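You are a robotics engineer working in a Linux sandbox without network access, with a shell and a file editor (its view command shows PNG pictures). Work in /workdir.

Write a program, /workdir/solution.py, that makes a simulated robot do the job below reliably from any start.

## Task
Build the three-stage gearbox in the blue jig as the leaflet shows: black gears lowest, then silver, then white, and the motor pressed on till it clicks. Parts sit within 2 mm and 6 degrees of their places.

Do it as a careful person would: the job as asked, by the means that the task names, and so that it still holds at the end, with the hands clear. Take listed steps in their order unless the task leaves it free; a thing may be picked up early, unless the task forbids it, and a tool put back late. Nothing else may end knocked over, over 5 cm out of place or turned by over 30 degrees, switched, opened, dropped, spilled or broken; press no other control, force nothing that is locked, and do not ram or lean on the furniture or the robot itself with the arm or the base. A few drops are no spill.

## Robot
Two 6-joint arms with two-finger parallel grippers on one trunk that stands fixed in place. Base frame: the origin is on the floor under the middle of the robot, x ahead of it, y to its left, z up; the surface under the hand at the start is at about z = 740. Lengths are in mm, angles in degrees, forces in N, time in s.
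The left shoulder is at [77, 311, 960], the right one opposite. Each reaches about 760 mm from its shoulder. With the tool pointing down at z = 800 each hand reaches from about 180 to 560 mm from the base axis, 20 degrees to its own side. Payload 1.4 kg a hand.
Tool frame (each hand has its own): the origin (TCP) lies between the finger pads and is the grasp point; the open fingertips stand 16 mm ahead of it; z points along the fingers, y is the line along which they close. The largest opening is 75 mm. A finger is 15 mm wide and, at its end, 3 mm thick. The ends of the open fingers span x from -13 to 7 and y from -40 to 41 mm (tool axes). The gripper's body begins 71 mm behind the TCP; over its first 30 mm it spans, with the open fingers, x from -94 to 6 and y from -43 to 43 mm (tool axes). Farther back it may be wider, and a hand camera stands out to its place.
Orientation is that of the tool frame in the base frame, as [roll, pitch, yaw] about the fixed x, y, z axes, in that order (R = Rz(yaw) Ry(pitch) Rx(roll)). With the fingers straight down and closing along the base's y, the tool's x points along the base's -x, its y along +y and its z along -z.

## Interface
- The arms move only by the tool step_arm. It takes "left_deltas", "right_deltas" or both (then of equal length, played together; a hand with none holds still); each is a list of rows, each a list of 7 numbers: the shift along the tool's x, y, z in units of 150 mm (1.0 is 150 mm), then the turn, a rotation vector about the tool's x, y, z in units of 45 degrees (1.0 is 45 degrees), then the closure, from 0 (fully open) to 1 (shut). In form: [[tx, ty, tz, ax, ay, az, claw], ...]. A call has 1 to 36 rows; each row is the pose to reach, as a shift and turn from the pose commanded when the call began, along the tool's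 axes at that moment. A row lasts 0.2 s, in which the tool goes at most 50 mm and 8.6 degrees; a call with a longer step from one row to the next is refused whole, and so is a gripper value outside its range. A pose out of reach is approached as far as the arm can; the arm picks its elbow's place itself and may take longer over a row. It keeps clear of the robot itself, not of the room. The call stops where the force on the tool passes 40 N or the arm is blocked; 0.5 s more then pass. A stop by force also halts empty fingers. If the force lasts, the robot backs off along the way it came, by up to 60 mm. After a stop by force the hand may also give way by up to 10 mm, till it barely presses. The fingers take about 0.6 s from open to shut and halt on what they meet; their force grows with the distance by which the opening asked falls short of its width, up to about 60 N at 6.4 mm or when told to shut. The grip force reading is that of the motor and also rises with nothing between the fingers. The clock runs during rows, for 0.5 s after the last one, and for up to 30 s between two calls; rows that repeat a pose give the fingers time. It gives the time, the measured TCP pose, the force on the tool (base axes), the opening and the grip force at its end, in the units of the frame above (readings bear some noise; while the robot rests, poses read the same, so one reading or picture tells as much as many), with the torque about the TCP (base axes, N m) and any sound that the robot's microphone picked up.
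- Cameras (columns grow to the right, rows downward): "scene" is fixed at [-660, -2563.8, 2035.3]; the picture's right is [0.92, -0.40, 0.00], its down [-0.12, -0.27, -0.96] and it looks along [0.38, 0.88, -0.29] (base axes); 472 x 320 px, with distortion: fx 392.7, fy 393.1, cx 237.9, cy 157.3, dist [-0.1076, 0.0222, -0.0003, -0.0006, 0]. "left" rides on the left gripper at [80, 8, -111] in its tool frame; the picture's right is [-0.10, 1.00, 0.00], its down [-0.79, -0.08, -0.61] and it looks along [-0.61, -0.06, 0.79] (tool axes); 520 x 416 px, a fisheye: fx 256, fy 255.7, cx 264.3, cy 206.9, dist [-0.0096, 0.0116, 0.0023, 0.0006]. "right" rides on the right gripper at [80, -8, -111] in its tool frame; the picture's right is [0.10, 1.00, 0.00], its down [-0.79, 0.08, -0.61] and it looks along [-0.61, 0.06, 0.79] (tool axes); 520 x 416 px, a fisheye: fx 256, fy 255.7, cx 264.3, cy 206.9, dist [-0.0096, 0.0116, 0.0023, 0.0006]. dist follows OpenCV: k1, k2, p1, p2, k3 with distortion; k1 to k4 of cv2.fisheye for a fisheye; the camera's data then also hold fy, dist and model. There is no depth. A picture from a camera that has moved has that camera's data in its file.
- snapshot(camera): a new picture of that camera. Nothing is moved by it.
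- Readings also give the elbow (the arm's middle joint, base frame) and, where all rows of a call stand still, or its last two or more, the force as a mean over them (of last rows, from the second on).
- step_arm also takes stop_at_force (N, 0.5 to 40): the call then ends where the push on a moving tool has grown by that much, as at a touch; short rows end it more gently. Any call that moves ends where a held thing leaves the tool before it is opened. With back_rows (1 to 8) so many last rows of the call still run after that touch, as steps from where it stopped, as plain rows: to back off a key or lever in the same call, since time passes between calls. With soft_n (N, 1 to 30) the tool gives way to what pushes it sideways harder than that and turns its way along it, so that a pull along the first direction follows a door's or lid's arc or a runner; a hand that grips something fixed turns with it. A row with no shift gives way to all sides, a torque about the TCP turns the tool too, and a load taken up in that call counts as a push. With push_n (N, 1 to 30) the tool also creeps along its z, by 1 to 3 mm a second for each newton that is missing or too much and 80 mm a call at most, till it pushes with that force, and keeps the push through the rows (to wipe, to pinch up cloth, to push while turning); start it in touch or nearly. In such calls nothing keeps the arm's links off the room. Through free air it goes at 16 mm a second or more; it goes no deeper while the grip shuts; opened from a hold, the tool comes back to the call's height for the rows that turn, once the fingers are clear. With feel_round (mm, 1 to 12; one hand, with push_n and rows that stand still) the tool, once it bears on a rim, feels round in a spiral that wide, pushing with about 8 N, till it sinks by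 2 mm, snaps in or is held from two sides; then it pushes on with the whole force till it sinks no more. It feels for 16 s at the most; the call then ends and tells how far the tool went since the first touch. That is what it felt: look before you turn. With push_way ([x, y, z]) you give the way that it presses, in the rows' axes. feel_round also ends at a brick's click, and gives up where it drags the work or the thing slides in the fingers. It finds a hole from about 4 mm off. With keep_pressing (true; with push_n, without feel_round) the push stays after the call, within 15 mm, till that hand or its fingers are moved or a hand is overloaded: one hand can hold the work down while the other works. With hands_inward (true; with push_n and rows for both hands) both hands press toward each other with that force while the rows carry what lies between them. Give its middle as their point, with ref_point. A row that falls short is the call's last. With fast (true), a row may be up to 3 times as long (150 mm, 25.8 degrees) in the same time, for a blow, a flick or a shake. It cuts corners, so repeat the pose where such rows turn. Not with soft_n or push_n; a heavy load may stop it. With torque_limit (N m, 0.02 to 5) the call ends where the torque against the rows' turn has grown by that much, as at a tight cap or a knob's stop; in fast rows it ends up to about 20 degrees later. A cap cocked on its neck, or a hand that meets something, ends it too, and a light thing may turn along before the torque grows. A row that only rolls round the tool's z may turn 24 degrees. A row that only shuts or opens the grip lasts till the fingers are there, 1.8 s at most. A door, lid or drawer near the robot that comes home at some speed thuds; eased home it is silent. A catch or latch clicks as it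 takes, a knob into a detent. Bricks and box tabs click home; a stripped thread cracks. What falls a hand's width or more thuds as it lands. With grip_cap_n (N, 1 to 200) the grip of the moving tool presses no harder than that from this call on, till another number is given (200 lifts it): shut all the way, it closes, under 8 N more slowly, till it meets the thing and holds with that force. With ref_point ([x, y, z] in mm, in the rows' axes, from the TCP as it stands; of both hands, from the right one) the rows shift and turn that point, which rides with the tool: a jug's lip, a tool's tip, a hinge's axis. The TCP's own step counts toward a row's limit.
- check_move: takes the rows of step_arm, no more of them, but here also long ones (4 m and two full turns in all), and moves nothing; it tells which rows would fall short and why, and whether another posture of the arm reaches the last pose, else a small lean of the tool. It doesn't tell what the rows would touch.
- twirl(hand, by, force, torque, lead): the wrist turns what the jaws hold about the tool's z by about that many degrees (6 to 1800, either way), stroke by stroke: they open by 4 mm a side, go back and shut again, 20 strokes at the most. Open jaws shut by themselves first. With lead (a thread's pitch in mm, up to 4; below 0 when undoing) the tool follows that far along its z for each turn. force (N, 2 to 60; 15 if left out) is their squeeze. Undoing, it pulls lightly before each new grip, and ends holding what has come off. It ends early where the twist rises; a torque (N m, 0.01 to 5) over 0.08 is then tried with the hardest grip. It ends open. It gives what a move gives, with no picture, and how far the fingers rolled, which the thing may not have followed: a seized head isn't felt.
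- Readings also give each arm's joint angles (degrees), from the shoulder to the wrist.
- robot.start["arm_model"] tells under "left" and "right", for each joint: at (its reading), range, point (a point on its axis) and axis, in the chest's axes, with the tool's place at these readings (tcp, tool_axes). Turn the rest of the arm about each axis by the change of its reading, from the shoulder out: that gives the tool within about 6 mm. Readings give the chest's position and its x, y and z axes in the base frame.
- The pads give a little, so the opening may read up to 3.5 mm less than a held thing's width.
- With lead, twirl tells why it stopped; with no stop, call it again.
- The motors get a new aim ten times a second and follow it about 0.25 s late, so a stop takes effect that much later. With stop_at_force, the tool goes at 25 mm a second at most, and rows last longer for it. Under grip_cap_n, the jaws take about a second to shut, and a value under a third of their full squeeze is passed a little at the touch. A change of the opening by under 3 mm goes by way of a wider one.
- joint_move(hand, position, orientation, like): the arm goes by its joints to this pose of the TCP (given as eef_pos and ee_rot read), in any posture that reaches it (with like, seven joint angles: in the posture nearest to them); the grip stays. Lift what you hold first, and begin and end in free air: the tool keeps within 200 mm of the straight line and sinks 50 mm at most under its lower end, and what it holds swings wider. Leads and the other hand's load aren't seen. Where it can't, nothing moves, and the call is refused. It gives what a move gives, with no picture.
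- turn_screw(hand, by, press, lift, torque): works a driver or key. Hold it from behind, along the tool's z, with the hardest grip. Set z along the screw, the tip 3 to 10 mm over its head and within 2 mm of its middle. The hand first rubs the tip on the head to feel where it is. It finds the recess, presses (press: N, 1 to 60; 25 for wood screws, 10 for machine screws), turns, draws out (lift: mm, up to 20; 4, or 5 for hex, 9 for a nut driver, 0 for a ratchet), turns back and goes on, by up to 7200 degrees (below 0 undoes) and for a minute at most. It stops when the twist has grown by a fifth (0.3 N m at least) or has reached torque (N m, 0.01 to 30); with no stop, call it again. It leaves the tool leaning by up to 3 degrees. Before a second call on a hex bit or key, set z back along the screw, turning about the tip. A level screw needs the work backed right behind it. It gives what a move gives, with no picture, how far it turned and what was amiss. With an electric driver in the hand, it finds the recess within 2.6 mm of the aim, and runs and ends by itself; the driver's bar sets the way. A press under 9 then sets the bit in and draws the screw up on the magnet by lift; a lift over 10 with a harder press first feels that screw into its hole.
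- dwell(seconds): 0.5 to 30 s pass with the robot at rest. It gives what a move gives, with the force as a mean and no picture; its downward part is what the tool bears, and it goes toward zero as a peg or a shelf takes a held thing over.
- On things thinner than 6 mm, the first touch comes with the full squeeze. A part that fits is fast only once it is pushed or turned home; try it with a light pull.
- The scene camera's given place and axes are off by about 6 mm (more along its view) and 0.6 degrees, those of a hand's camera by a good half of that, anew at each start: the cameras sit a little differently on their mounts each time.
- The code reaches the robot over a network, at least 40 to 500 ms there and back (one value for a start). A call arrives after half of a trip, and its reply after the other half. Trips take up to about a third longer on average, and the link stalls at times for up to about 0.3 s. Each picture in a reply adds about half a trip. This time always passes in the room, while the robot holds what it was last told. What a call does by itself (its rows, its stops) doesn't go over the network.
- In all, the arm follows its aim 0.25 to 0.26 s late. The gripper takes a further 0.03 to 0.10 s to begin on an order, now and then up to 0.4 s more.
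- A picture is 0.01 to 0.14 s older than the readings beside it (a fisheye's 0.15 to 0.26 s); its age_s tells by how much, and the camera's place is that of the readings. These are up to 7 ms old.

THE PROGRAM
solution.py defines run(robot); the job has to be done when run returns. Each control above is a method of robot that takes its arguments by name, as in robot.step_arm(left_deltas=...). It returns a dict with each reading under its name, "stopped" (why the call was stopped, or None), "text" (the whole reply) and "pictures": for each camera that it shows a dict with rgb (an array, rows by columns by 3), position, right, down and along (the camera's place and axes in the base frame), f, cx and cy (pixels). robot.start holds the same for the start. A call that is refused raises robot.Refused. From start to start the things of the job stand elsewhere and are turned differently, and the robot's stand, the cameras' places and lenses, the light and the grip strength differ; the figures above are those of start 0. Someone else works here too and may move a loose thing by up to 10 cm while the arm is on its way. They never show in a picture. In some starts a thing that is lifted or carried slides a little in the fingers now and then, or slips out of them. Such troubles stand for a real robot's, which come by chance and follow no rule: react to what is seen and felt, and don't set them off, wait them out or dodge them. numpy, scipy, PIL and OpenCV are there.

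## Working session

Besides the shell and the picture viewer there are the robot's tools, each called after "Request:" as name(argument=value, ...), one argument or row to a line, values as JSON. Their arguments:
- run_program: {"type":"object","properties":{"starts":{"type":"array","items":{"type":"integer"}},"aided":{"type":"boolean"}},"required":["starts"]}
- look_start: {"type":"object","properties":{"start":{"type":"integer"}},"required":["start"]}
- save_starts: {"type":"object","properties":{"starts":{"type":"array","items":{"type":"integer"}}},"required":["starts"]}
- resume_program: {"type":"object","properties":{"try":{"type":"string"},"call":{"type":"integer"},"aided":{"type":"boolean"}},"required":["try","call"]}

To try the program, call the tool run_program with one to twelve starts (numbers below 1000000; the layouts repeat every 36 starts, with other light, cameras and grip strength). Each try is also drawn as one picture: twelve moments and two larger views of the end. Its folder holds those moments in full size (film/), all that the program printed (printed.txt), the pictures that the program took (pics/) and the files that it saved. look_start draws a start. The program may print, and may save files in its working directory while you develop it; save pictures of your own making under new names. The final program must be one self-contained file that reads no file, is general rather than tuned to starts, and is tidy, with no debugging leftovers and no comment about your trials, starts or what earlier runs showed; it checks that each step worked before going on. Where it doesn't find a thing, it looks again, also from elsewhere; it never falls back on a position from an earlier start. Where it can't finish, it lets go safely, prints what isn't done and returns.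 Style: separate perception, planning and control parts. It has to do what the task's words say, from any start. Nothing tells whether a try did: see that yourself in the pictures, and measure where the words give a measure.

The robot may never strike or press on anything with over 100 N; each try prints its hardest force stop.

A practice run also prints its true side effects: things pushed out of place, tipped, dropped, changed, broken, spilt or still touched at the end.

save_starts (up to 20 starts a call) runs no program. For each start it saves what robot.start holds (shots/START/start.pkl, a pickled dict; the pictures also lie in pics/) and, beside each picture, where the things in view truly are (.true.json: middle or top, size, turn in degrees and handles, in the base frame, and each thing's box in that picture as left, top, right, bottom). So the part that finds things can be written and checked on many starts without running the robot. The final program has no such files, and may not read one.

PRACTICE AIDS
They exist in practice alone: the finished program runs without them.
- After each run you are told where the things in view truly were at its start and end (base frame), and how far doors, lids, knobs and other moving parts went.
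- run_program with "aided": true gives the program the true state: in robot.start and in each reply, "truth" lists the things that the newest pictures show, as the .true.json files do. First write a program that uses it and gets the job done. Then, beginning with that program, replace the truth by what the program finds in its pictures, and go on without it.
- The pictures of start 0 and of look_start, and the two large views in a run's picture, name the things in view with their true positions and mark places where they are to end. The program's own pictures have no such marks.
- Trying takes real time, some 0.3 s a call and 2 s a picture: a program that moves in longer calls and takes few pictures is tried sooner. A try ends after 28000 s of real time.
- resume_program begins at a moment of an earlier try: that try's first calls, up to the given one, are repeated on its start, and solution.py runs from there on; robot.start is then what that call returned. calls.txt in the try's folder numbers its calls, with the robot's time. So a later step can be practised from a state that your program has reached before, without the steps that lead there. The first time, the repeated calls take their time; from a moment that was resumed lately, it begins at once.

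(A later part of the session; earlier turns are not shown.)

```bash
cd /workdir; cat src/23_colours.py src/24_bench.py src/25_search.py
```

```text
# Each material's log brightness, greenness and blueness, and their spreads, balanced on the mat.
COLOURS = {
    'mat': ((-.25, .58, -.23), (.3, .1, .05)),
    'blue': ((.15, .36, .57), (.4, .07, .1)),
    'grey': ((.3, .04, .07), (.25, .06, .05)),
    'cream': ((.87, -.03, -.08), (.13, .04, .03)),
    'paper': ((.75, 0, -.04), (.3, .05, .04)),
    'white': ((.72, 0, -.06), (.3, .06, .04)),
    'silver': ((.22, .04, .01), (.3, .07, .04)),
    'steel': ((-.03, .03, .01), (.36, .07, .04)),
    'glare': ((.8, 0, 0), (.6, .08, .055)),
    'mirror': ((-.3, .25, -.1), (.5, .22, .1)),
    'dark': ((-.7, .04, .01), (.3, .07, .05)),
    'black': ((-1.25, .13, .01), (.4, .13, .08)),
    'black on blue': ((-1.2, .22, .3), (.35, .1, .15)),
    'olive': ((-.52, .06, -.1), (.38, .08, .08)),
    'red': ((-.1, -.45, -.02), (.3, .3, .05)),
}
LOOKS = {'gear': ('black', 'black on blue', 'dark', 'grey', 'silver', 'white'), 'steel': ('steel', 'glare'), 'silver': ('silver', 'glare')}
MAT_COLOUR = (.47, 1, .79)
PLANET_SHADES = {'black': -1.0, 'silver': 0.35, 'white': 0.85}


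class Sight:
    """A picture as colours: how well each material fits each pixel, and how well the things
    that are already known explain it."""
    FARTHEST, MOST_GAIN = 520, 3.0

    def __init__(self, picture):
        picture.place()
        self.picture, self.size = picture, picture.rgb.shape[:2]
        pixels = np.mgrid[:self.size[1], :self.size[0]].T.astype(np.float32)
        self.rays = np.float16(picture.rays(pixels))
        self.ground = picture.at_height(pixels[1::3, 1::3], TABLE)
        away = length(self.ground - picture.eye)
        seen = picture.shows(self.ground.reshape(-1, 3), 3).reshape(away.shape)
        red, green, blue = cv2.split(np.float32(picture.rgb[1::3, 1::3]))
        self.mat = seen & (away < 1000) & (green > 1.4 * red) & (green > 1.1 * blue)
        if self.mat.sum() > 300:
            picture.sensor.mat_colour = np.median(picture.rgb[1::3, 1::3][self.mat], 0)
        red, green, blue = cv2.split(picture.rgb * np.float32(MAT_COLOUR / picture.sensor.mat_colour))
        level = (red + green + blue) / 3
        colours = np.log(level + .08), (green - red) / (level + .12), (blue - green) / (level + .12)
        fits = {material: self.fit(colours, material) for material in COLOURS}
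        fits.update({material: np.max([fits[look] for look in looks], 0) for material, looks in LOOKS.items()})
        self.explained = np.maximum(fits['mat'], np.max(list(fits.values()), 0) - self.MOST_GAIN)
        self.shades, self.fits = np.float16(colours[0]), {material: np.float16(fit) for material, fit in fits.items()}
        self.open = self.enlarged(seen & (away < self.FARTHEST), self.size)

    @staticmethod
    def enlarged(mask, size):
        return cv2.resize(np.uint8(mask), size[::-1], interpolation=cv2.INTER_NEAREST) > 0

    @staticmethod
    def fit(colours, material):
        """The log likelihood of each pixel's colour, with heavy tails."""
        usual, spread = np.float32(COLOURS[material])
        distance = sum(((colour - mean) / sigma) ** 2 for colour, mean, sigma in zip(colours, usual, spread))
        return -3.5 * np.log1p(distance / 4) - np.log(spread).sum()

    def mat_points(self):
        """Points on the table where large stretches of mat are seen."""
        solid = cv2.erode(np.uint8(self.mat), np.ones((2, 2)))
        _, labels, stats, _ = cv2.connectedComponentsWithStats(solid)
        return self.ground[self.mat & (solid > 0) & (stats[labels, cv2.CC_STAT_AREA] > 300)][:, :2]

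    def keep_within(self, table):
        """Leaves out what lies beyond the table."""
        self.open &= self.enlarged(table.margin(self.ground) > 3, self.size)

    def render(self, thing, margin=0):
        """The window of the picture round a thing, and a mask in it for each of its materials."""
        shape = thing.kind.shape
        pixels = self.picture.project(apply(thing.pose, shape.rims))
        low, high = (np.clip(end, 0, self.size[::-1]).astype(int) for end in (pixels.min(0) - margin, pixels.max(0) + margin + 2))
        window = slice(low[1], high[1]), slice(low[0], high[0])
        step = int(np.sqrt(np.prod(high - low) / 6000)) + 1
        rays = np.float32(self.rays[window][step // 2::step, step // 2::step])
        if not rays.size:
            return window, {}
        distance, piece = self.picture.cast(thing, rays.reshape(-1, 3))
        materials = np.array([p.material for p in shape.pieces])
        masks = {m: (np.isfinite(distance) & (materials == m)[piece]).reshape(rays.shape[:2]) for m in set(materials)}
        return window, {m: np.float32(self.enlarged(mask, (high - low)[::-1])) for m, mask in masks.items()}

    def explain(self, thing):
        """Takes a thing as known."""
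        window, masks = self.render(thing, 4)
        for material, mask in masks.items():
            near = cv2.dilate(mask, np.ones((7, 7))) > 0
            if thing.kind in PARTS or thing.kind is LEAFLET:
                self.open[window] &= ~near
            self.explained[window][near] = np.maximum(self.explained[window], self.fits[material][window])[near]

    def gain(self, material, window=np.s_[:, :]):
        """How much better a material fits each pixel than what is known."""
        return np.maximum(self.fits[material][window] - self.explained[window], -self.MOST_GAIN) * self.open[window]

    def match(self, thing, slack):
        """The best gain of a thing's shape within slack pixels of where it is, the number of
        pixels that it covers, and the pixel of its middle there. Its blurred border counts little."""
        middle = self.picture.project(thing.middle())
        if length(thing.middle() - self.picture.eye) > self.FARTHEST + 50:
            return 0.0, 0.0, middle
        window, masks = self.render(thing)
        if not masks or not self.open[window].any():
            return 0.0, 0.0, middle
        core = cv2.blur(sum(masks.values()), (3, 3), borderType=cv2.BORDER_CONSTANT) ** 4
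        masks = {material: mask * core for material, mask in masks.items()}
        wider = tuple(slice(max(w.start - slack, 0), min(w.stop + slack, n)) for w, n in zip(window, self.size))
        scores = sum(cv2.matchTemplate(self.gain(m, wider), mask, cv2.TM_CCORR) for m, mask in masks.items())
        row, column = np.unravel_index(scores.argmax(), scores.shape)
        moved = (wider[1].start + column - window[1].start, wider[0].start + row - window[0].start)
        return scores.max(), (sum(masks.values()) * self.open[window]).sum(), middle + moved

    def brightness(self, thing):
        """The log brightness of the pixels that a thing covers."""
        window, masks = self.render(thing)
        return self.shades[window][(sum(masks.values()) > 0) & self.open[window]]

    def blobs(self, materials):
        """The unexplained patches of some materials: their middles, areas and spans, in pixels."""
        better = np.max([self.gain(material) for material in materials], 0) > 1
        solid = cv2.morphologyEx(np.uint8(better), cv2.MORPH_OPEN, np.ones((3, 3)))
        _, _, stats, middles = cv2.connectedComponentsWithStats(cv2.dilate(solid, np.ones((3, 3))))
        return zip(middles[1:], stats[1:, cv2.CC_STAT_AREA], stats[1:, 2:4].max(1))


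class Table:
    """The outline of the mat, as far as it has been seen."""

    def __init__(self):
        self.corners = np.zeros((0, 2))

    def widen(self, points):
        points = np.float32(np.vstack([self.corners, points]))
        if len(points):
            self.corners = cv2.approxPolyDP(cv2.convexHull(points), 2, True)[:, 0]

    def margin(self, points):
        """How far points lie within the outline."""
        sides = np.roll(self.corners, -1, 0) - self.corners
        margins = [(points[..., :2] - corner) @ (side[::-1] * (-1, 1) / length(side)) for corner, side in zip(self.corners, sides)]
        return np.min(margins + [np.full(points.shape[:-1], np.inf)], 0)


class Bench:
    """The things that are known, kept up to date together with the arms' calibrations."""
    UPRIGHT, TILTED = np.array([6, 6, .3, .3, .3, 12]), np.array([6, 6, 3, 10, 10, 15])
    SLACK = np.diag([.2 ** 2] * 3 + [.05 ** 2] * 3)

    def __init__(self):
        self.belief = Belief()
        self.things = []
        self.table = Table()

    def add(self, thing, spread):
        self.things.append(thing)
        self.belief.reset(thing, np.diag(np.square(spread)))
        return thing

    def forget(self, thing):
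        self.things.remove(thing)
        self.belief.drop(thing)

    def loosen(self, thing, spread):
        """Allows for a thing's having moved by about that twist."""
        self.belief.derive(thing, self.belief.rows((thing, np.eye(6))), np.diag(np.square(spread)))

    def lacks(self, kind):
        return sum(thing.kind is kind for thing in self.things) < kind.count

    def loose_parts(self):
        return [thing for thing in self.things if thing.kind in PARTS and not thing.fitted and not thing.holder]

    def around(self, thing, reach=70):
        return [other for other in self.things if other is not thing and
                length(other.middle() - thing.middle()) < other.kind.shape.extent + thing.kind.shape.extent + reach]

    def overlaps(self, thing):
        points = apply(thing.pose, np.vstack([thing.kind.shape.rims, thing.kind.shape.middle]))
        return any(other.kind in PARTS + [JIG] and other.kind.shape.distance(apply(inverse(other.pose), points)).min() < -4
                   for other in self.around(thing, 0))

    def floor(self, point):
        """The height of the flat surface under a point."""
        heights = [TABLE]
        for thing in self.things:
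            if thing.kind in (JIG, KIT_PLATE, TRAY):
                base = next(piece for piece in thing.kind.shape.pieces if isinstance(piece, Box))
                if base.distance(apply(inverse(thing.pose), point) * (1, 1, 0)) <= 0:
                    heights.append(TABLE + base.top)
        return max(heights)

    def seen_from(self, picture, thing):
        """The rows that give a thing's twist relative to a camera."""
        origin = thing.pose[:3, 3]
        return self.belief.rows(*thing.terms(origin), (picture.sensor, -picture.sensor.camera_jacobian(picture, origin)))

    def fit(self, picture, thing, spread=np.zeros(6)):
        """Fits a thing to a picture, allowing it a further spread, and learns nothing from it."""
        picture.place()
        prior = self.belief.spread(self.seen_from(picture, thing)) + self.SLACK + np.diag(np.square(spread))
        return fit_edges(picture, thing, prior, self.around(thing))

    def observe(self, picture, thing):
        """Fits a thing to a picture and, if it is there, learns from that."""
        fit = self.fit(picture, thing)
        if fit.good:
            self.belief.update(self.seen_from(picture, thing), fit.measured, fit.noise)
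            picture.place()
        return fit.good

    def see_fingers(self, pictures):
        """Learns the camera's mount from the open fingers, which stand out in the median of many pictures."""
        picture, sensor = copy.copy(pictures[-1]), pictures[-1].sensor
        picture.contrast, picture.opening = np.median([other.contrast for other in pictures], 0), 10 * Gripper.WIDEST
        picture.place()
        origin = picture.tool[:3, 3]
        jacobian = sensor.tool_jacobian(picture.q, picture.play, origin) - sensor.camera_jacobian(picture, origin)
        rows = self.belief.rows((sensor, jacobian))
        fit = fit_edges(picture, Thing(Kind('fingers', Fingertips(), 0), picture.tool), self.belief.spread(rows) + self.SLACK)
        if fit.good:
            self.belief.update(rows, fit.measured, fit.noise)
        return fit

    def take(self, thing, sensor):
        """The fingers have closed on a thing: they centre it and square its axis to their pads."""
        tool, origin = sensor.present_tool(), thing.pose[:3, 3]
        rows = self.belief.rows(*thing.terms(origin), (sensor, -sensor.tool_jacobian(sensor.q, sensor.play, origin)))
        rows = turned(tool).T @ rows
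        rows[[1, 3, 5]] = 0
        place = inverse(tool) @ thing.pose
        axis = place[:3, 2]
        place = nudged(place, np.r_[0, -place[1, 3], 0, np.cross(axis, axis * (1, 0, 1)) / RAD])
        thing.place, thing.holder, thing.fitted = place, sensor, False
        level = np.cross((0, 1, 0), tool[2, :3])
        noise = np.diag([.15, .15, .15, .5, 1, .5]) ** 2
        noise[:3, :3] += 2 ** 2 * np.outer(level, level)
        noise[3:, 3:] += 4 ** 2 * np.outer(axis, axis)
        self.belief.derive(thing, rows, noise)

    def touch(self, thing, base, height):
        """A held thing has come to rest at a height, which rises and falls with that of its base."""
        origin = thing.pose[:3, 3]
        rows = self.belief.rows(*thing.terms(origin)) - (self.belief.rows(*base.terms(origin)) if base else 0)
        self.belief.update(rows[2:3], np.clip([height - origin[2]], -3, 3), np.eye(1) * 0.6 ** 2)

    def put(self, thing, base, offset, spread):
        """A thing lies at an offset from another one, give or take the spread."""
        thing.place, thing.holder, thing.fitted = base.pose @ offset, None, True
        self.belief.derive(thing, self.belief.rows(*base.terms(thing.place[:3, 3])), np.diag(np.square(spread)))


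def resting_attitudes(kind):
    """The ways in which a kind of thing can rest, as rotations."""
    upright = [turn('z', yaw) for yaw in kind.yaws(15 if kind.period == 180 else 360)]
    return upright + [turn('z', way) @ turn('y', tilt) @ turn('z', yaw) for tilt in kind.tilts
                      for way in range(0, 180 if tilt == 90 else 360, 30) for yaw in kind.yaws(45 if kind.period == 180 else 360)]


@dataclass(eq=False)
class Guess:
    """A thing that may lie in a picture, its gain in all pictures, and its gain for each pixel."""
    thing: Thing
    sight: Sight
    gain: float = 0.0
    density: float = 0.0
    rivals: list = None

    @property
    def upright(self):
        return tilt_of(self.thing.pose) < 5


class Finder:
    """Finds things in pictures by trying their shapes on the colours that nothing else explains."""
    LEAST_DENSITY, TILT_DOUBT = 0.7, 0.9

    def __init__(self, bench, pictures):
        self.bench, self.sights = bench, [Sight(picture) for picture in pictures]
        self.adopted = {}
        bench.table.widen(np.vstack([sight.mat_points() for sight in self.sights]))
        for sight in self.sights:
            sight.keep_within(bench.table)
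        loose = bench.loose_parts()
        for thing in bench.things:
            if thing not in loose:
                self.explain(thing)
        for part in loose:
            if self.gone(part):
                bench.forget(part)
        for part in bench.loose_parts():
            self.explain(part)

    def explain(self, thing):
        for sight in self.sights:
            sight.explain(thing)

    def gone(self, part):
        """Whether a part is missing from a place that is in plain view."""
        gain = covered = 0
        for sight in self.sights:
            picture = sight.picture
            if length(part.middle() - picture.eye) < 300 and picture.shows(apply(part.pose, part.kind.shape.rims), 5).all():
                match = sight.match(part, int(8 / picture.pixel_size(part.middle())))
                gain, covered = gain + match[0], covered + match[1]
        return covered > 60 and gain < 0.1 * covered

    def rested(self, kind, attitude, picture, pixel):
        """A thing that rests in an attitude with its middle at a pixel."""
        middle = apply(attitude, kind.shape.middle)
        above = middle[2] - apply(attitude, kind.shape.rims)[:, 2].min()
        point = picture.at_height(pixel, TABLE + 3 + above)
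        point = picture.at_height(pixel, self.bench.floor(point) + above)
        return Thing(kind, shift(*(point - middle)) @ attitude)

    def guesses(self, kinds):
        """Lays each kind upright on each patch, and keeps one guess of a kind for each place."""
        materials = {piece.material for kind in kinds for piece in kind.shape.pieces} - {'mirror'}
        options = []
        for sight in self.sights:
            for pixel, area, span in sight.blobs(materials):
                scale = sight.picture.pixel_size(sight.picture.at_height(pixel, TABLE + 15))
                for kind in kinds:
                    if area * scale ** 2 > 0.7 * min(kind.shape.radius, 45) ** 2:
                        gain, covered, middle = sight.match(self.rested(kind, np.eye(4), sight.picture, pixel), span // 2 + 2)
                        if gain > 0.1 * covered > 0:
                            options.append(Guess(self.rested(kind, np.eye(4), sight.picture, middle), sight, gain))
        kept = []
        for guess in sorted(options, key=lambda option: -option.gain):
            thing = guess.thing
            if not any(other.thing.kind is thing.kind and length(other.thing.middle() - thing.middle()) < 10 for other in kept):
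                kept.append(guess)
        return kept

    def weigh(self, guess):
        gain, covered = np.sum([sight.match(guess.thing, 2)[:2] for sight in self.sights], 0)
        guess.gain, guess.density = gain, gain / (covered + 10)

    def try_attitudes(self, guess):
        """The guess in the attitude that fits best, with the next best ones as its rivals."""
        kind, picture = guess.thing.kind, guess.sight.picture
        pixel = picture.project(guess.thing.middle())
        slack = int(0.3 * kind.shape.radius / picture.pixel_size(guess.thing.middle())) + 1
        options = []
        for attitude in resting_attitudes(kind):
            gain, _, middle = guess.sight.match(self.rested(kind, attitude, picture, pixel), slack)
            options.append(Guess(self.rested(kind, attitude, picture, middle), guess.sight, gain))
        options.sort(key=lambda option: -option.gain)
        options = [o for o in options if o.upright][:2] + [o for o in options if not o.upright][:4]
        for option in options:
            self.weigh(option)
            option.rivals = options
        return max(options, key=lambda option: option.gain * (1 if option.upright else self.TILT_DOUBT))

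    def find(self, kinds):
        """Adds the things of those kinds that are seen and not yet known, the surest first."""
        kinds = [kind for kind in kinds if self.bench.lacks(kind)]
        guesses, found = self.guesses(kinds) if kinds else [], []
        for guess in guesses:
            self.weigh(guess)
        while guesses:
            guess = max(guesses, key=lambda option: option.gain)
            guesses.remove(guess)
            if not self.bench.lacks(guess.thing.kind) or self.bench.overlaps(guess.thing):
                continue
            if not guess.rivals:
                guesses.append(self.try_attitudes(guess))
            elif guess.density > self.LEAST_DENSITY and (guess.thing.kind is not PLANET or self.outlined(guess)):
                found.append(self.adopt(guess))
                for other in guesses:
                    if length(other.thing.middle() - guess.thing.middle()) < 100:
                        self.weigh(other)
        return found

    def outlined(self, guess):
        """Whether a guess has sharp edges, which a shadow lacks."""
        prior, others = np.diag([1.5, 1.5, 1, 1, 1, 1]) ** 2, self.bench.around(guess.thing)
        return any(fit_edges(guess.sight.picture, rival.thing, prior, others).support > 0.6 for rival in guess.rivals[:2])

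    def adopt(self, guess):
        thing = self.bench.add(guess.thing, Bench.UPRIGHT if guess.upright else Bench.TILTED)
        thing.shade = np.percentile(np.concatenate([sight.brightness(thing) for sight in self.sights] + [[0]]), 60)
        self.adopted[thing] = guess
        self.explain(thing)
        return thing

    def find_parts(self):
        return self.find(LARGE_PARTS) + self.find(SMALL_PARTS)

    def find_near(self, kind, point):
        """Adds the thing of a kind that lies close to a point, and returns it, if there is one."""
        sight, picture = self.sights[0], self.sights[0].picture
        thing = self.rested(kind, np.eye(4), picture, picture.project(point))
        pixel = sight.match(thing, int(18 / picture.pixel_size(point)))[2]
        guess = self.try_attitudes(Guess(self.rested(kind, np.eye(4), picture, pixel), sight))
        if guess.density > self.LEAST_DENSITY and not self.bench.overlaps(guess.thing):
            part = self.adopt(guess)
            if self.sharpen(part):
                return part
            self.bench.forget(part)
        return None

    def sharpen(self, part):
        """Lets its edges decide how a part just found lies. Returns whether they are there."""
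        guess, bench = self.adopted[part], self.bench
        picture, options = guess.sight.picture, []
        rivals = [rival for rival in guess.rivals if rival.gain > 0.8 * guess.gain]
        for place, upright in [(rival.thing.place, rival.upright) for rival in rivals]:
            part.place, spread = place, Bench.UPRIGHT if upright else Bench.TILTED
            bench.belief.reset(part, np.diag(spread ** 2))
            fit = bench.fit(picture, part)
            if part.kind.period:
                found = Thing(part.kind, fit.pose)
                yaw = pin_yaw(picture, found) if part.kind.period == 120 else ear_yaw(picture, found, bench.around(part))
                part.place = fit.pose @ turn('z', yaw)
                fit = bench.fit(picture, part)
            if upright or tilt_of(fit.pose) > 6:
                options.append((fit.support * (1 if upright else self.TILT_DOUBT), part.place, spread))
        if not options:
            return False
        _, part.place, spread = max(options, key=lambda option: option[0])
        bench.belief.reset(part, np.diag(spread ** 2))
        return bench.observe(picture, part)

    def find_flat(self, kind, material, half_sizes, yaws, offset=0.0):
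        """Finds a large thing by the rectangle of its colour on the table, offset along its x."""
        cell, low = 5, np.array([100, -900])
        grid = np.dstack([*np.mgrid[low[0]:1100:cell, low[1]:900:cell], np.full((1000 // cell, 1800 // cell), TABLE + 3)])
        total, weight = np.zeros(grid.shape[:2]), np.full(grid.shape[:2], 0.3)
        for sight in self.sights:
            pixels = np.float32(sight.picture.project(grid))
            total += cv2.remap(sight.gain(material) / Sight.MOST_GAIN, pixels, None, cv2.INTER_NEAREST)
            weight += cv2.remap(np.float32(sight.open), pixels, None, cv2.INTER_NEAREST)
        reach = int(length(half_sizes) / cell) + 8
        around = np.dstack(np.mgrid[-reach:reach + 1, -reach:reach + 1]) * cell
        options = []
        for yaw in yaws:
            beyond = (abs(around @ turn('z', yaw)[:2, :2]) - half_sizes).max(2)
            pattern = np.float32(np.where(beyond < 0, 1, -1) * (abs(beyond) < 24))
            scores = cv2.filter2D(np.float32(total / weight), -1, pattern, borderType=cv2.BORDER_CONSTANT) / abs(pattern).sum()
            options.append((scores.max(), yaw, low + cell * np.array(np.unravel_index(scores.argmax(), scores.shape))))
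        score, yaw, point = max(options, key=lambda option: option[0])
        if score > 0.2:
            thing = self.bench.add(Thing(kind, shift(*point, TABLE) @ turn('z', yaw) @ shift(-offset)), [5, 5, .3, .03, .03, 2])
            for sight in sorted(self.sights, key=lambda sight: length(sight.picture.eye - thing.middle()))[:3]:
                if kind is not LEAFLET:
                    self.bench.observe(sight.picture, thing)
            self.explain(thing)

    def find_fixtures(self, jig):
        """Finds what stands about besides the parts. The kit plate lies square to the jig."""
        yaw = heading(jig.pose[:3, 0])
        for kind, *description in ((KIT_PLATE, 'cream', (137, 101), yaw + np.arange(-4, 5, 2)),
                                   (TRAY, 'blue', (100, 80), range(0, 180, 3)),
                                   (LEAFLET, 'paper', (70, 210), range(-30, 31, 2), -26)):
            if self.bench.lacks(kind):
                self.find_flat(kind, *description)
```

```bash
cd /workdir; cat src/30_space.py src/31_planner.py
```

```text
# ================================================================ planning

@functools.lru_cache(None)
def hand_balls(opening):
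    """The hand as balls in the tool frame: rows of x, y, z and radius."""
    balls = []
    for z in (15.5, 12.5, 9, 5, 0, -6, -13, -21, -30, -40):
        far, thick = max(-3 - 1.2 * (Gripper.TIP - z), -66), 3 + 0.42 * (Gripper.TIP - z)
        radius = min(0.5 + 0.15 * (Gripper.TIP - z), thick / 2)
        for x in np.linspace(far + radius, 7 - radius, int((7 - far) / (2.5 + 1.3 * radius)) + 2):
            for y in {radius, thick - radius}:
                balls += [(x, side * (opening / 2 + y), z, radius) for side in (-1, 1)]
    half = max(45, opening / 2 + 42)
    balls += [(x, y, z, 14) for x in (-85, -60, -35, -8) for y in np.linspace(14 - half, half - 14, 6) for z in (-54, -80)]
    balls += [(-44, 0, z, 42) for z in (-110, -140, -170)]
    return np.array(balls + [(82, y, -115, 16) for y in (-8, 8)] + [(x, 0, -125, 14) for x in (15, 40, 60)])


def arm_balls(chain, q):
    """The links from the shoulder to the wrist as balls in the base frame, for many postures."""
    frames = chain.frames(q)
    joints = [f[..., :3, 3] for f in frames[1:5]]
    centres = [a + (b - a) * t for a, b in zip(joints, joints[1:]) for t in (0, .25, .5, .75)] + [joints[-1]]
    centres = np.stack(centres, -2)
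    return np.concatenate([centres, np.full(centres.shape[:-1] + (1,), 48.0)], -1)


def placed(balls, poses):
    """Balls moved by each of many poses."""
    centres = balls[:, :3] @ poses[:, :3, :3].transpose(0, 2, 1) + poses[:, None, :3, 3]
    return np.concatenate([centres, np.broadcast_to(balls[:, 3:], centres.shape[:2] + (1,))], -1)


def clearance(balls, things, limit=30.0):
    """The least distance of each set of balls from the table and the things, up to a limit."""
    flat = balls.reshape(-1, 4)
    gap = np.minimum(flat[:, 2] - flat[:, 3] - TABLE, limit)
    low, high = flat[:, :3].min(0) - flat[:, 3].max() - limit, flat[:, :3].max(0) + flat[:, 3].max() + limit
    for thing in things:
        shape, pose = thing.kind.shape, thing.pose
        rims = apply(pose, shape.rims)
        if (rims.max(0) > low).all() and (rims.min(0) < high).all():
            outside = np.maximum(rims.min(0) - flat[:, :3], flat[:, :3] - rims.max(0))
            near = np.maximum(np.maximum(outside[:, 0], outside[:, 1]), outside[:, 2]) - flat[:, 3] < gap
            gap[near] = np.minimum(gap[near], shape.distance(apply(inverse(pose), flat[near, :3])) - flat[near, 3])
    return gap.reshape(balls.shape[:-1]).min(-1)


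def hand_pose(chain, azimuth, radius, z, pitch, roll=0.0):
    """A tool pose in the arm's own polar terms; pitch leans the fingers outward."""
    return shift(*chain.base[:2]) @ turn('z', azimuth) @ shift(radius, 0, z) @ turn('y', 180 - pitch) @ turn('z', -roll)


def grasp_pose(angle, pitch, lowest):
    """The tool's pose in a part's frame: closing level across its axis, the fingertips reaching
    down to lowest."""
    pitch = np.asarray(pitch, float)
    beside = 4.5 * np.clip(1 - pitch / 50, 0, 1)
    raised = 10 * np.sin(np.maximum(-pitch, 0) * RAD)
    return turn('z', angle) @ shift(-beside, 0, lowest + raised) @ turn('y', 180 - pitch) @ shift(*-Gripper.CORNER)


@dataclass
class Plan:
    """Which arm takes a part, the tool's pose in the part's frame, and the pose at which the
    part is to be set down for a better grip, if it is."""
    cost: float
    arm: object
    grasp: np.ndarray
    relay: np.ndarray = None


class Planner:
    """Rates hand poses by reach, posture and clearance, and chooses grasps and routes by that."""
    ANGLES, PITCHES = np.arange(0, 360, 10), np.array([-10, 0, 8, 15, 22, 29, 36, 42, 47, 51])
    PICK_GAP, RELEASE_GAP = 14, 8
    OUT_OF_QUESTION = 150

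    def __init__(self, bench, arms):
        self.bench, self.arms = bench, arms
        self.grasps = {kind: grasp_pose(*np.meshgrid(self.ANGLES, self.PITCHES), kind.grip_height) for kind in PARTS}
        self.fouling = {kind: self.fouls(kind) for kind in PARTS}

    def fouls(self, kind):
        """The cost of each grasp for coming near the part itself elsewhere than at the pads."""
        grasps = shift(z=TABLE + 100) @ self.grasps[kind]
        balls = placed(hand_balls(kind.width + 8), grasps.reshape(-1, 4, 4))
        gap = clearance(balls, [Thing(kind, shift(z=TABLE + 100))], 4).reshape(grasps.shape[:2])
        return np.where(gap > 1.5, (4 - gap) ** 2 / 2, np.inf)

    def obstacles(self, but=None):
        return [thing for thing in self.bench.things if thing is not but and not thing.holder] + [Thing(STAND, np.eye(4))]

    def posture_costs(self, tools, precise, only=None):
        """The cost of tool poses for each arm. Fitting a part wants a bent elbow and a steep view."""
        costs = []
        for arm in [only] if only else self.arms:
            foot = inverse(arm.sensor.foot())
            q, above = arm.chain.solve(foot @ tools), arm.chain.solve(foot @ shift(z=45) @ tools)
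            margin = np.minimum(arm.chain.margin(q), arm.chain.margin(above))
            lean = 180 - tilt_of(tools)
            cost = (q[..., 4] / 30) ** 2 + (q[..., 5] / 65) ** 2 + (np.maximum(22 - margin, 0) / 5) ** 2
            cost += (np.maximum(lean - 38, 0) / 8) ** 2 + (np.maximum(30 - q[..., 2], 0) / 8) ** 2
            if precise:
                cost += ((lean - 10) / 11) ** 2 + (np.maximum(48 - q[..., 2], 0) / 8) ** 2
            costs.append(np.where(margin > 4, cost, np.inf))
        return np.array(costs)

    def costs(self, tools, part, opening, precise=False, only=None):
        """The cost of tool poses for each arm, with the fingers that far open."""
        costs = self.posture_costs(tools, precise, only)
        worth = costs.min(0) < min(costs.min() + 60, np.inf)
        crowding = np.full(worth.shape, np.inf)
        if worth.any():
            balls = placed(hand_balls(min(opening, Gripper.WIDEST)), tools[worth])
            gap = clearance(balls, self.obstacles(part), 2)
            wanted = np.clip(1.5 + 0.3 * (Gripper.TIP - hand_balls(0)[:, 2]), 0, 8)
            padded = placed(hand_balls(min(opening, Gripper.WIDEST)), shift(z=4) @ tools[worth])
            padded[..., 3] += wanted + 3
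            crowding[worth] = (clearance(padded, self.obstacles(part), 0) / 2.5) ** 2 + 6 * np.maximum(1 - gap, 0) ** 2
        return costs + crowding

    @staticmethod
    def best_turn(kind, costs):
        """For each grasp angle, the least cost over the turns that leave the part looking the same."""
        return np.min([np.roll(costs, -k, -1) for k in range(0, 36, int(kind.period) // 10 or 1)], 0)

    def plan(self, part, goal, relays=0):
        """The best way to take a part to a goal pose; each relay so far makes another dearer."""
        kind, grasps = part.kind, self.grasps[part.kind]
        pick = self.costs(part.pose @ grasps, part, kind.width + self.PICK_GAP) + self.fouling[kind]
        pick += np.array([length(part.pose[:3, 3] - arm.tool()[:3, 3]) > 120 for arm in self.arms])[:, None, None]
        fit = self.best_turn(kind, self.costs(shift(z=3) @ goal @ grasps, part, kind.width + self.RELEASE_GAP, True) + self.fouling[kind])
        plans = [self.cheapest(kind, pick + fit)]
        detour = (12 if kind in (SPINDLE, MOTOR) else 6) * (1 + 2 * relays)
        if plans[0].cost > pick.min() + fit.min() + detour:
            plans += self.relays(part, pick, fit, detour)
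        best = min(plans, key=lambda plan: plan.cost)
        if not best.cost < self.OUT_OF_QUESTION:
            raise Setback(f'no grasp reaches the {kind.name}')
        return best

    def cheapest(self, kind, costs, relay=None):
        arm, pitch, angle = np.unravel_index(costs.argmin(), costs.shape)
        return Plan(costs.min(), self.arms[arm], self.grasps[kind][pitch, angle], relay)

    def free_spots(self, part):
        """Places on the bare mat with room for a part."""
        spots = np.dstack(np.mgrid[260:680:40, -400:401:40]).reshape(-1, 2)
        balls = np.c_[spots, np.full(len(spots), TABLE + 10), np.zeros(len(spots))]
        room = np.min([other.kind.shape.distance(apply(inverse(other.pose), balls[:, :3] - (0, 0, 8)))
                       for other in self.obstacles(part)], 0)
        return spots[np.minimum(room, self.bench.table.margin(spots) - 30) > part.kind.shape.radius + 22]

    def relays(self, part, pick, fit, detour):
        """Plans that set the part down where another grasp, or the other arm, can take over."""
        kind, grasps = part.kind, self.grasps[part.kind]
        rolled = (np.arange(36)[:, None] + np.arange(36)) % 36

        def plan_for(spot, there):
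            there = there[..., rolled].transpose(2, 0, 1, 3)
            totals = (there + pick).min((1, 2, 3)) + (there + fit).min((1, 2, 3))
            yaw = totals.argmin()
            plan = self.cheapest(kind, there[yaw] + pick, spot @ turn('z', self.ANGLES[yaw]))
            plan.cost = totals[yaw] + detour
            return plan

        spots = [shift(*spot, TABLE) for spot in self.free_spots(part)]
        spots.sort(key=lambda spot: plan_for(spot, self.posture_costs(spot @ grasps, False)).cost)
        return [plan_for(spot, self.costs(spot @ grasps, part, kind.width + self.PICK_GAP)) for spot in spots[:6]]

    def best_pose(self, arm, part, poses, precise):
        """Of some poses for a held part, the one that suits its arm best."""
        costs = self.costs(poses @ inverse(part.place), part, part.kind.width + self.RELEASE_GAP, precise, arm)
        if not costs.min() < self.OUT_OF_QUESTION:
            raise Setback(f'the {part.kind.name} lies badly in the hand')
        return poses[costs.argmin()]

    def spare_pose(self, arm, part):
        """A place on the mat where a held part can be set down."""
        poses = shift(*self.free_spots(part).T, TABLE + 3)[:, None] @ turn('z', self.ANGLES[::2])
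        poses = poses.reshape(-1, 4, 4)
        poses = poses[self.posture_costs(poses @ inverse(part.place), False, arm)[0].argsort()[:200]]
        return shift(z=-3) @ self.best_pose(arm, part, poses, False)

    def view(self, arm, point, distance, roll=0, pitch=10, off_axis=10):
        """A posture whose camera sees a point from a distance, at an angle off the tool's axis."""
        for lean in range(pitch, pitch + 45, 5):
            tool = turn('z', heading(point - arm.chain.base)) @ turn('y', 180 - lean) @ turn('z', -roll)
            seen = arm.sensor.mount[:3, 3] + distance * turn('y', -off_axis)[:3, 2]
            tool = shift(*point) @ tool @ shift(*-seen)
            q = arm.chain.solve(tool)
            if arm.chain.margin(q) > 8 and tool[2, 3] > TABLE + 110 and self.gaps(arm, [q, q])[0].min() > 25:
                return q
        return None

    def gaps(self, arm, postures):
        """The clearance of an arm and its load along a joint path, and the tool's travel along it."""
        true = [arm.sensor.true_angles(q) for q in postures]
        path = np.vstack([np.linspace(a, b, int(3 * arm.rows_needed(a, b)) + 2) for a, b in zip(true, true[1:])])
        tools = arm.sensor.foot() @ arm.chain.tool(path)
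        balls = [hand_balls(round(max(arm.opening, arm.asked_opening)))]
        for part in self.bench.things:
            if part.holder is arm.sensor:
                balls.append(np.pad(apply(part.place, part.kind.shape.rims[::2]), ((0, 0), (0, 1))))
        obstacles = self.obstacles()
        gaps = np.minimum(clearance(placed(np.vstack(balls), tools), obstacles), clearance(arm_balls(arm.chain, path), obstacles))
        return gaps, np.r_[0, np.cumsum(length(np.diff(tools[:, :3, 3], axis=0)))]

    @staticmethod
    def lifted(arm, q, height, back):
        """A posture with the tool at a height and drawn back toward the shoulder; None if there is none."""
        tool = arm.chain.tool(q)
        outward = (tool[:3, 3] - arm.chain.base) * (1, 1, 0)
        for further in range(0, 120, 10):
            q = arm.chain.solve(shift(*(-(back + further) * outward / length(outward))[:2], height - tool[2, 3]) @ tool)
            if arm.chain.margin(q) > 6:
                return q
        return None

    def route(self, arm, goal):
        """Joint waypoints to a posture that keep clear of everything; the ends may lie close to things."""
        top = arm.chain.tool(np.array([arm.q, goal]))[:, 2, 3].max()
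        routes = [[goal]] + [[self.lifted(arm, q, top + lift, back) for q in (arm.q, goal)] + [goal]
                             for lift, back in ((0, 0), (30, 0), (60, 0), (100, 0), (60, 60), (140, 30), (120, 110), (200, 60))]
        options = []
        for waypoints in routes:
            waypoints = [q for q in waypoints if q is not None]
            gaps, travel = self.gaps(arm, [arm.q] + waypoints)
            wanted = np.minimum(np.minimum(gaps[0] + 0.2 * travel, gaps[-1] + 0.2 * (travel[-1] - travel)) - 2, 26)
            options.append((np.max(wanted - gaps), waypoints))
            if options[-1][0] <= 0:
                break
        lack, waypoints = min(options, key=lambda option: option[0])
        if lack > 18:
            raise Setback('there is no clear way for the arm')
        return waypoints
```

```bash
cd /workdir; cat src/40_arm.py
```

```text
# ================================================================ control

class Drive:
    """What an arm's motors have been told, and how far they rest behind it.

    A joint stops short by its friction, against the way it last went, and sags under the load
    in the hand. Both are learnt from the moves, and so is the command itself, which the robot
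    changes when a move is stopped or falls short.
    """
    STIFFNESS = np.array([80, 76, 76, 11, 10, 10])
    SAG = np.array([0, -.13, -.12, 0, 0, 0])
    SCATTER = np.array([.15, .35, .5, .3, .2, .15])

    def __init__(self, chain, q):
        self.chain, self.command = chain, q.copy()
        self.friction, self.mass = np.array([.38, 1.38, .88, .68, .6, .68]), 0.0
        self.belief = Belief()
        self.belief.reset(self, np.diag([.1] * 6 + [0] * 7) ** 2)

    def correct(self, change):
        self.friction = self.friction + change[:6]
        self.command = self.command - change[6:12]
        self.mass += change[12]

    def sag(self, q):
        """The lag of each joint under one kilogram in the hand."""
        lever = self.chain.jacobian(q, self.chain.tool(q)[:3, 3])[2] / RAD / 1000
        return 9.81 * lever / self.STIFFNESS / RAD

    def aim(self, q, direction=0):
        """The command under which joints that go in a direction come to rest at q."""
        return q + self.friction * direction + self.SAG + self.mass * self.sag(q)

    def learn(self, q, direction, lead):
        """Learns from where joints came to rest, under a command that led the present one."""
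        went = direction != 0
        rows = np.c_[np.diag(direction), np.eye(6), self.sag(q)]
        residual = np.clip(self.command + lead - self.aim(q, direction), -2.5, 2.5)
        self.belief.update(rows[went], residual[went], np.diag(self.SCATTER[went] ** 2))

    def load(self, mass):
        self.mass = mass
        self.belief.fade(self, slice(12, 13), np.zeros(1), (0.15 * mass) ** 2)

    def lose_track(self, q):
        self.command = self.aim(q)
        self.belief.fade(self, slice(6, 12), np.zeros(6), self.friction ** 2)


class Arm:
    """Moves one arm by joint paths, and leaves its motors slack within their friction."""
    ROW_SHIFT, ROW_TURN, MOST_ROWS = 46.0, 8.0, 36
    PULSE_START, PULSE_GAIN = np.array([.72, 1.6, 1.1, .8, .78, .75]), 0.7
    PULSE_SCATTER = np.array([.12, .3, .35, .09, .07, .1])

    def __init__(self, robot, name, belief):
        self.robot, self.name = robot, name
        self.side = 1 if name == 'left' else -1
        model = robot.start['arm_model'][name]
        self.chain = Chain(model, np.round(robot.start['chest position']))
        self.q, self.play = self.chain.angles(model['at']), np.zeros(6)
        mount = inverse(self.stated_tool(robot.start)) @ Picture.stated_pose(robot.start['pictures'][name])
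        self.sensor = Sensor(self.chain, self.q, mount, belief)
        self.drive = Drive(self.chain, self.q)
        self.pulse_start = np.tile(self.PULSE_START, (2, 1))
        self.dip_lack, self.asked_opening, self.clicked = 0.2, Gripper.WIDEST, False
        self.read(robot.start)

    def stated_tool(self, reply):
        roll, pitch, yaw = reply[self.name + '_ee_rot']
        return shift(*reply[self.name + '_eef_pos']) @ turn('z', yaw) @ turn('y', pitch) @ turn('x', roll)

    def read(self, reply, direction=np.zeros(6)):
        """Takes the angles from a reply, sharpened by the finer reading of the tool's pose."""
        self.reply = reply
        self.opening, self.squeeze = reply[self.name + '_gripper_width'], reply[self.name + '_finger_force']
        q, tool = self.chain.angles(reply[self.name + '_joint angles']), self.stated_tool(reply)
        weights = np.array([.4] * 3 + [.7] * 3)
        jacobian = self.chain.jacobian(q, tool[:3, 3]) * weights[:, None]
        error = difference(tool, self.chain.tool(q)) * weights
        q = q + np.linalg.solve(jacobian.T @ jacobian + np.eye(6), jacobian.T @ error)
        crossed = (q - self.q) * (abs(q - self.q) > 0.12) / Sensor.HALF_PLAY
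        self.play = np.where(direction, direction, np.clip(self.play + crossed, -1, 1))
        self.q = q
        self.sensor.moved_to(q, self.play)

    def tool(self):
        """Where the tool truly is."""
        return self.sensor.present_tool()

    def picture(self):
        """A picture taken once the joints have stopped creeping."""
        for _ in range(3):
            before = self.tool()
            self.read(self.robot.dwell(seconds=0.5))
            if length((self.tool() - before)[:3, 3]) < 0.8:
                break
        return Picture(self.robot.snapshot(camera=self.name)['pictures'][self.name], self.sensor, self.opening)

    def rows_needed(self, start, end):
        poses = self.chain.tool(np.linspace(start, end, 5))
        steps = np.array([difference(b, a) for a, b in zip(poses, poses[1:])])
        return 4 * max(length(steps[:, :3]).max() / self.ROW_SHIFT, length(steps[:, 3:]).max() / self.ROW_TURN)

    def send(self, commands, direction=np.zeros(6), **options):
        """Plays joint commands, one a row, with more rows between those that lie far apart."""
        rows = [self.drive.command]
        for command in commands:
            count = max(1, int(np.ceil(self.rows_needed(rows[-1], command))))
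            rows += list(np.linspace(rows[-1], command, count + 1)[1:])
        closure = float(np.clip(1 - self.asked_opening / Gripper.WIDEST, 0, 1))
        for first in range(1, len(rows), self.MOST_ROWS):
            part = np.array(rows[first:first + self.MOST_ROWS])
            poses = inverse(self.chain.tool(self.drive.command)) @ self.chain.tool(part)
            deltas = [[*map(float, difference(p, np.eye(4)) / np.repeat([150, 45], 3)), closure] for p in poses]
            reply = self.robot.step_arm(**{self.name + '_deltas': deltas}, **options)
            self.clicked |= 'click' in reply['text']
            self.drive.command = part[-1]
            self.read(reply, direction)
            if reply['stopped'] or 'out of reach' in reply['text']:
                self.drive.lose_track(self.q)
                raise Setback(reply['stopped'] or 'a move fell short')

    def follow(self, path, rest=1, free=True):
        """Goes through joint angles, one set a row. Moves in free air teach the drive."""
        commands, previous = [], self.q
        direction, travel = np.zeros(6), np.zeros(6)
        for q in path:
            travel = np.where((q - previous) * travel < 0, 0, travel) + q - previous
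            direction = np.where(abs(travel) > 0.1, np.sign(travel), direction)
            if not commands:
                commands.append(self.drive.aim(self.q, direction))
            commands.append(self.drive.aim(q, direction))
            previous = q
        if abs(path[-1] - self.q).max() > 10:
            self.pulse_start[:] = self.PULSE_START
        lead = direction * self.drive.friction
        direction = direction * (abs(travel) > 0.8)
        self.send(commands + commands[-1:] * rest + [commands[-1] - lead], direction)
        if free and direction.any():
            self.drive.learn(self.q, direction, lead)

    def move(self, *waypoints, speed=0.9, **options):
        """Goes through joint waypoints, gently at the start and at the end."""
        points = np.array([self.q, *waypoints])
        marks = np.cumsum([0] + [self.rows_needed(a, b) + 1e-6 for a, b in zip(points, points[1:])])
        ramp = 3
        count = max(2, int(np.ceil(marks[-1] / speed + ramp - 1)))
        pace = np.minimum(np.minimum(np.arange(count) + 1, count - np.arange(count) - .5), ramp)
        progress = np.cumsum(pace) / pace.sum() * marks[-1]
        self.follow(np.array([np.interp(progress, marks, joint) for joint in points.T]).T, **options)

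    def aim(self, tool):
        """The motor angles for a true pose of the tool, approached from here."""
        travel = self.sensor.solve(tool, self.play) - self.q
        return self.sensor.solve(tool, np.where(abs(travel) > 0.15, np.sign(travel), self.play))

    def glide(self, goal, speed=0.5, **options):
        """Takes the tool to a pose along a straight line."""
        tool = self.tool()
        twist = difference(goal, tool)
        count = int(length(twist[:3]) / 15) + 1
        self.move(*[self.aim(nudged(tool, twist * (k + 1) / count)) for k in range(count)], speed=speed, **options)

    def error(self, goal, point):
        """The twist about a point that would take the tool to a pose."""
        tool = self.tool()
        return carried(point - tool[:3, 3]) @ difference(goal, tool)

    def best_step(self, error, jacobian):
        """The step of those joints whose gain is worth their scatter."""
        scatter = (self.PULSE_SCATTER * length(jacobian.T)) ** 2
        options = [(error @ error, np.zeros(6))]
        for moving in map(np.array, list(itertools.product((False, True), repeat=6))[1:]):
            step = np.zeros(6)
            step[moving] = np.linalg.lstsq(jacobian[:, moving], error, rcond=None)[0]
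            options.append((length(error - jacobian @ step) ** 2 + scatter @ (moving * (1 + step ** 2)), step))
        return min(options, key=lambda option: option[0])[1]

    def settle(self, goal, point, weights, tolerance, tries=7):
        """Brings the tool close to a pose by short pulses, which break a joint loose for a small
        step. The weights turn a twist about the point into a distance; returns what is left."""
        for _ in range(tries):
            error = weights @ self.error(goal, point)
            step = self.best_step(error, weights @ self.chain.jacobian(self.q, point))
            if length(error) < tolerance or not step.any():
                break
            way = np.sign(step)
            wanted = self.q + step + abs(way) * (way - self.play) * Sensor.HALF_PLAY
            if abs(step).max() > 1.2:
                self.move(wanted, speed=0.1)
                continue
            entry = (way > 0).astype(int), np.arange(6)
            pulse = self.drive.aim(self.q) + way * self.pulse_start[entry] + step / self.PULSE_GAIN
            self.send([pulse, pulse, self.drive.aim(wanted)])
            self.pulse_start[entry] += way * np.clip(wanted - self.q, -0.35, 0.35)
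        return length(weights @ self.error(goal, point))

    def poise(self, goal, point, height, weights, tolerance, tries):
        """Brings a point in the hand onto the arc along which the shoulder alone would lower the
        tool to a pose, about that height above it. Returns how far off the arc it stays."""
        arc = self.chain.jacobian(self.q, point)[:, 1]
        arc = arc / arc[2]
        start = nudged(goal, carried(goal[:3, 3] - point) @ arc * height)
        if length(self.error(start, point)[:3]) > 5:
            point = apply(start @ inverse(self.tool()), point)
            self.glide(start, 0.15)
        across = np.eye(6) - np.outer(arc * (1, 1, 0, 1, 1, 1), np.eye(6)[2])
        return self.settle(start, point, np.diag(weights) @ across, tolerance, tries)

    def dip(self, point, depth, free=False):
        """Lowers a point in the hand by the shoulder alone. Friction holds the other joints, so
        the path is known far better than that of a move of all of them."""
        wanted = self.q + np.eye(6)[1] * depth / -self.chain.jacobian(self.q, point)[2, 1]
        step = wanted - self.q + np.eye(6)[1] * self.dip_lack
        self.follow([self.q + step * share for share in (.3, .6, .85, 1)], free=False)
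        if free:
            self.dip_lack += np.clip(0.6 * (wanted - self.q)[1], -0.1, 0.3)

    def press(self, point, force):
        """Presses a point in the hand straight down with a force, and lets off again."""
        torque = -force * self.chain.jacobian(self.q, point)[2] / RAD / 1000
        start = self.drive.aim(self.q, np.eye(6)[1])
        lead = torque / Drive.STIFFNESS / RAD
        self.send([start + lead * share for share in (.3, .6, .85, 1, 1, 1)])
        self.send([self.drive.aim(self.q)])

    def grip(self, opening):
        self.asked_opening = float(np.clip(opening, 0, Gripper.WIDEST))
        self.send([self.drive.command] * 2)
```

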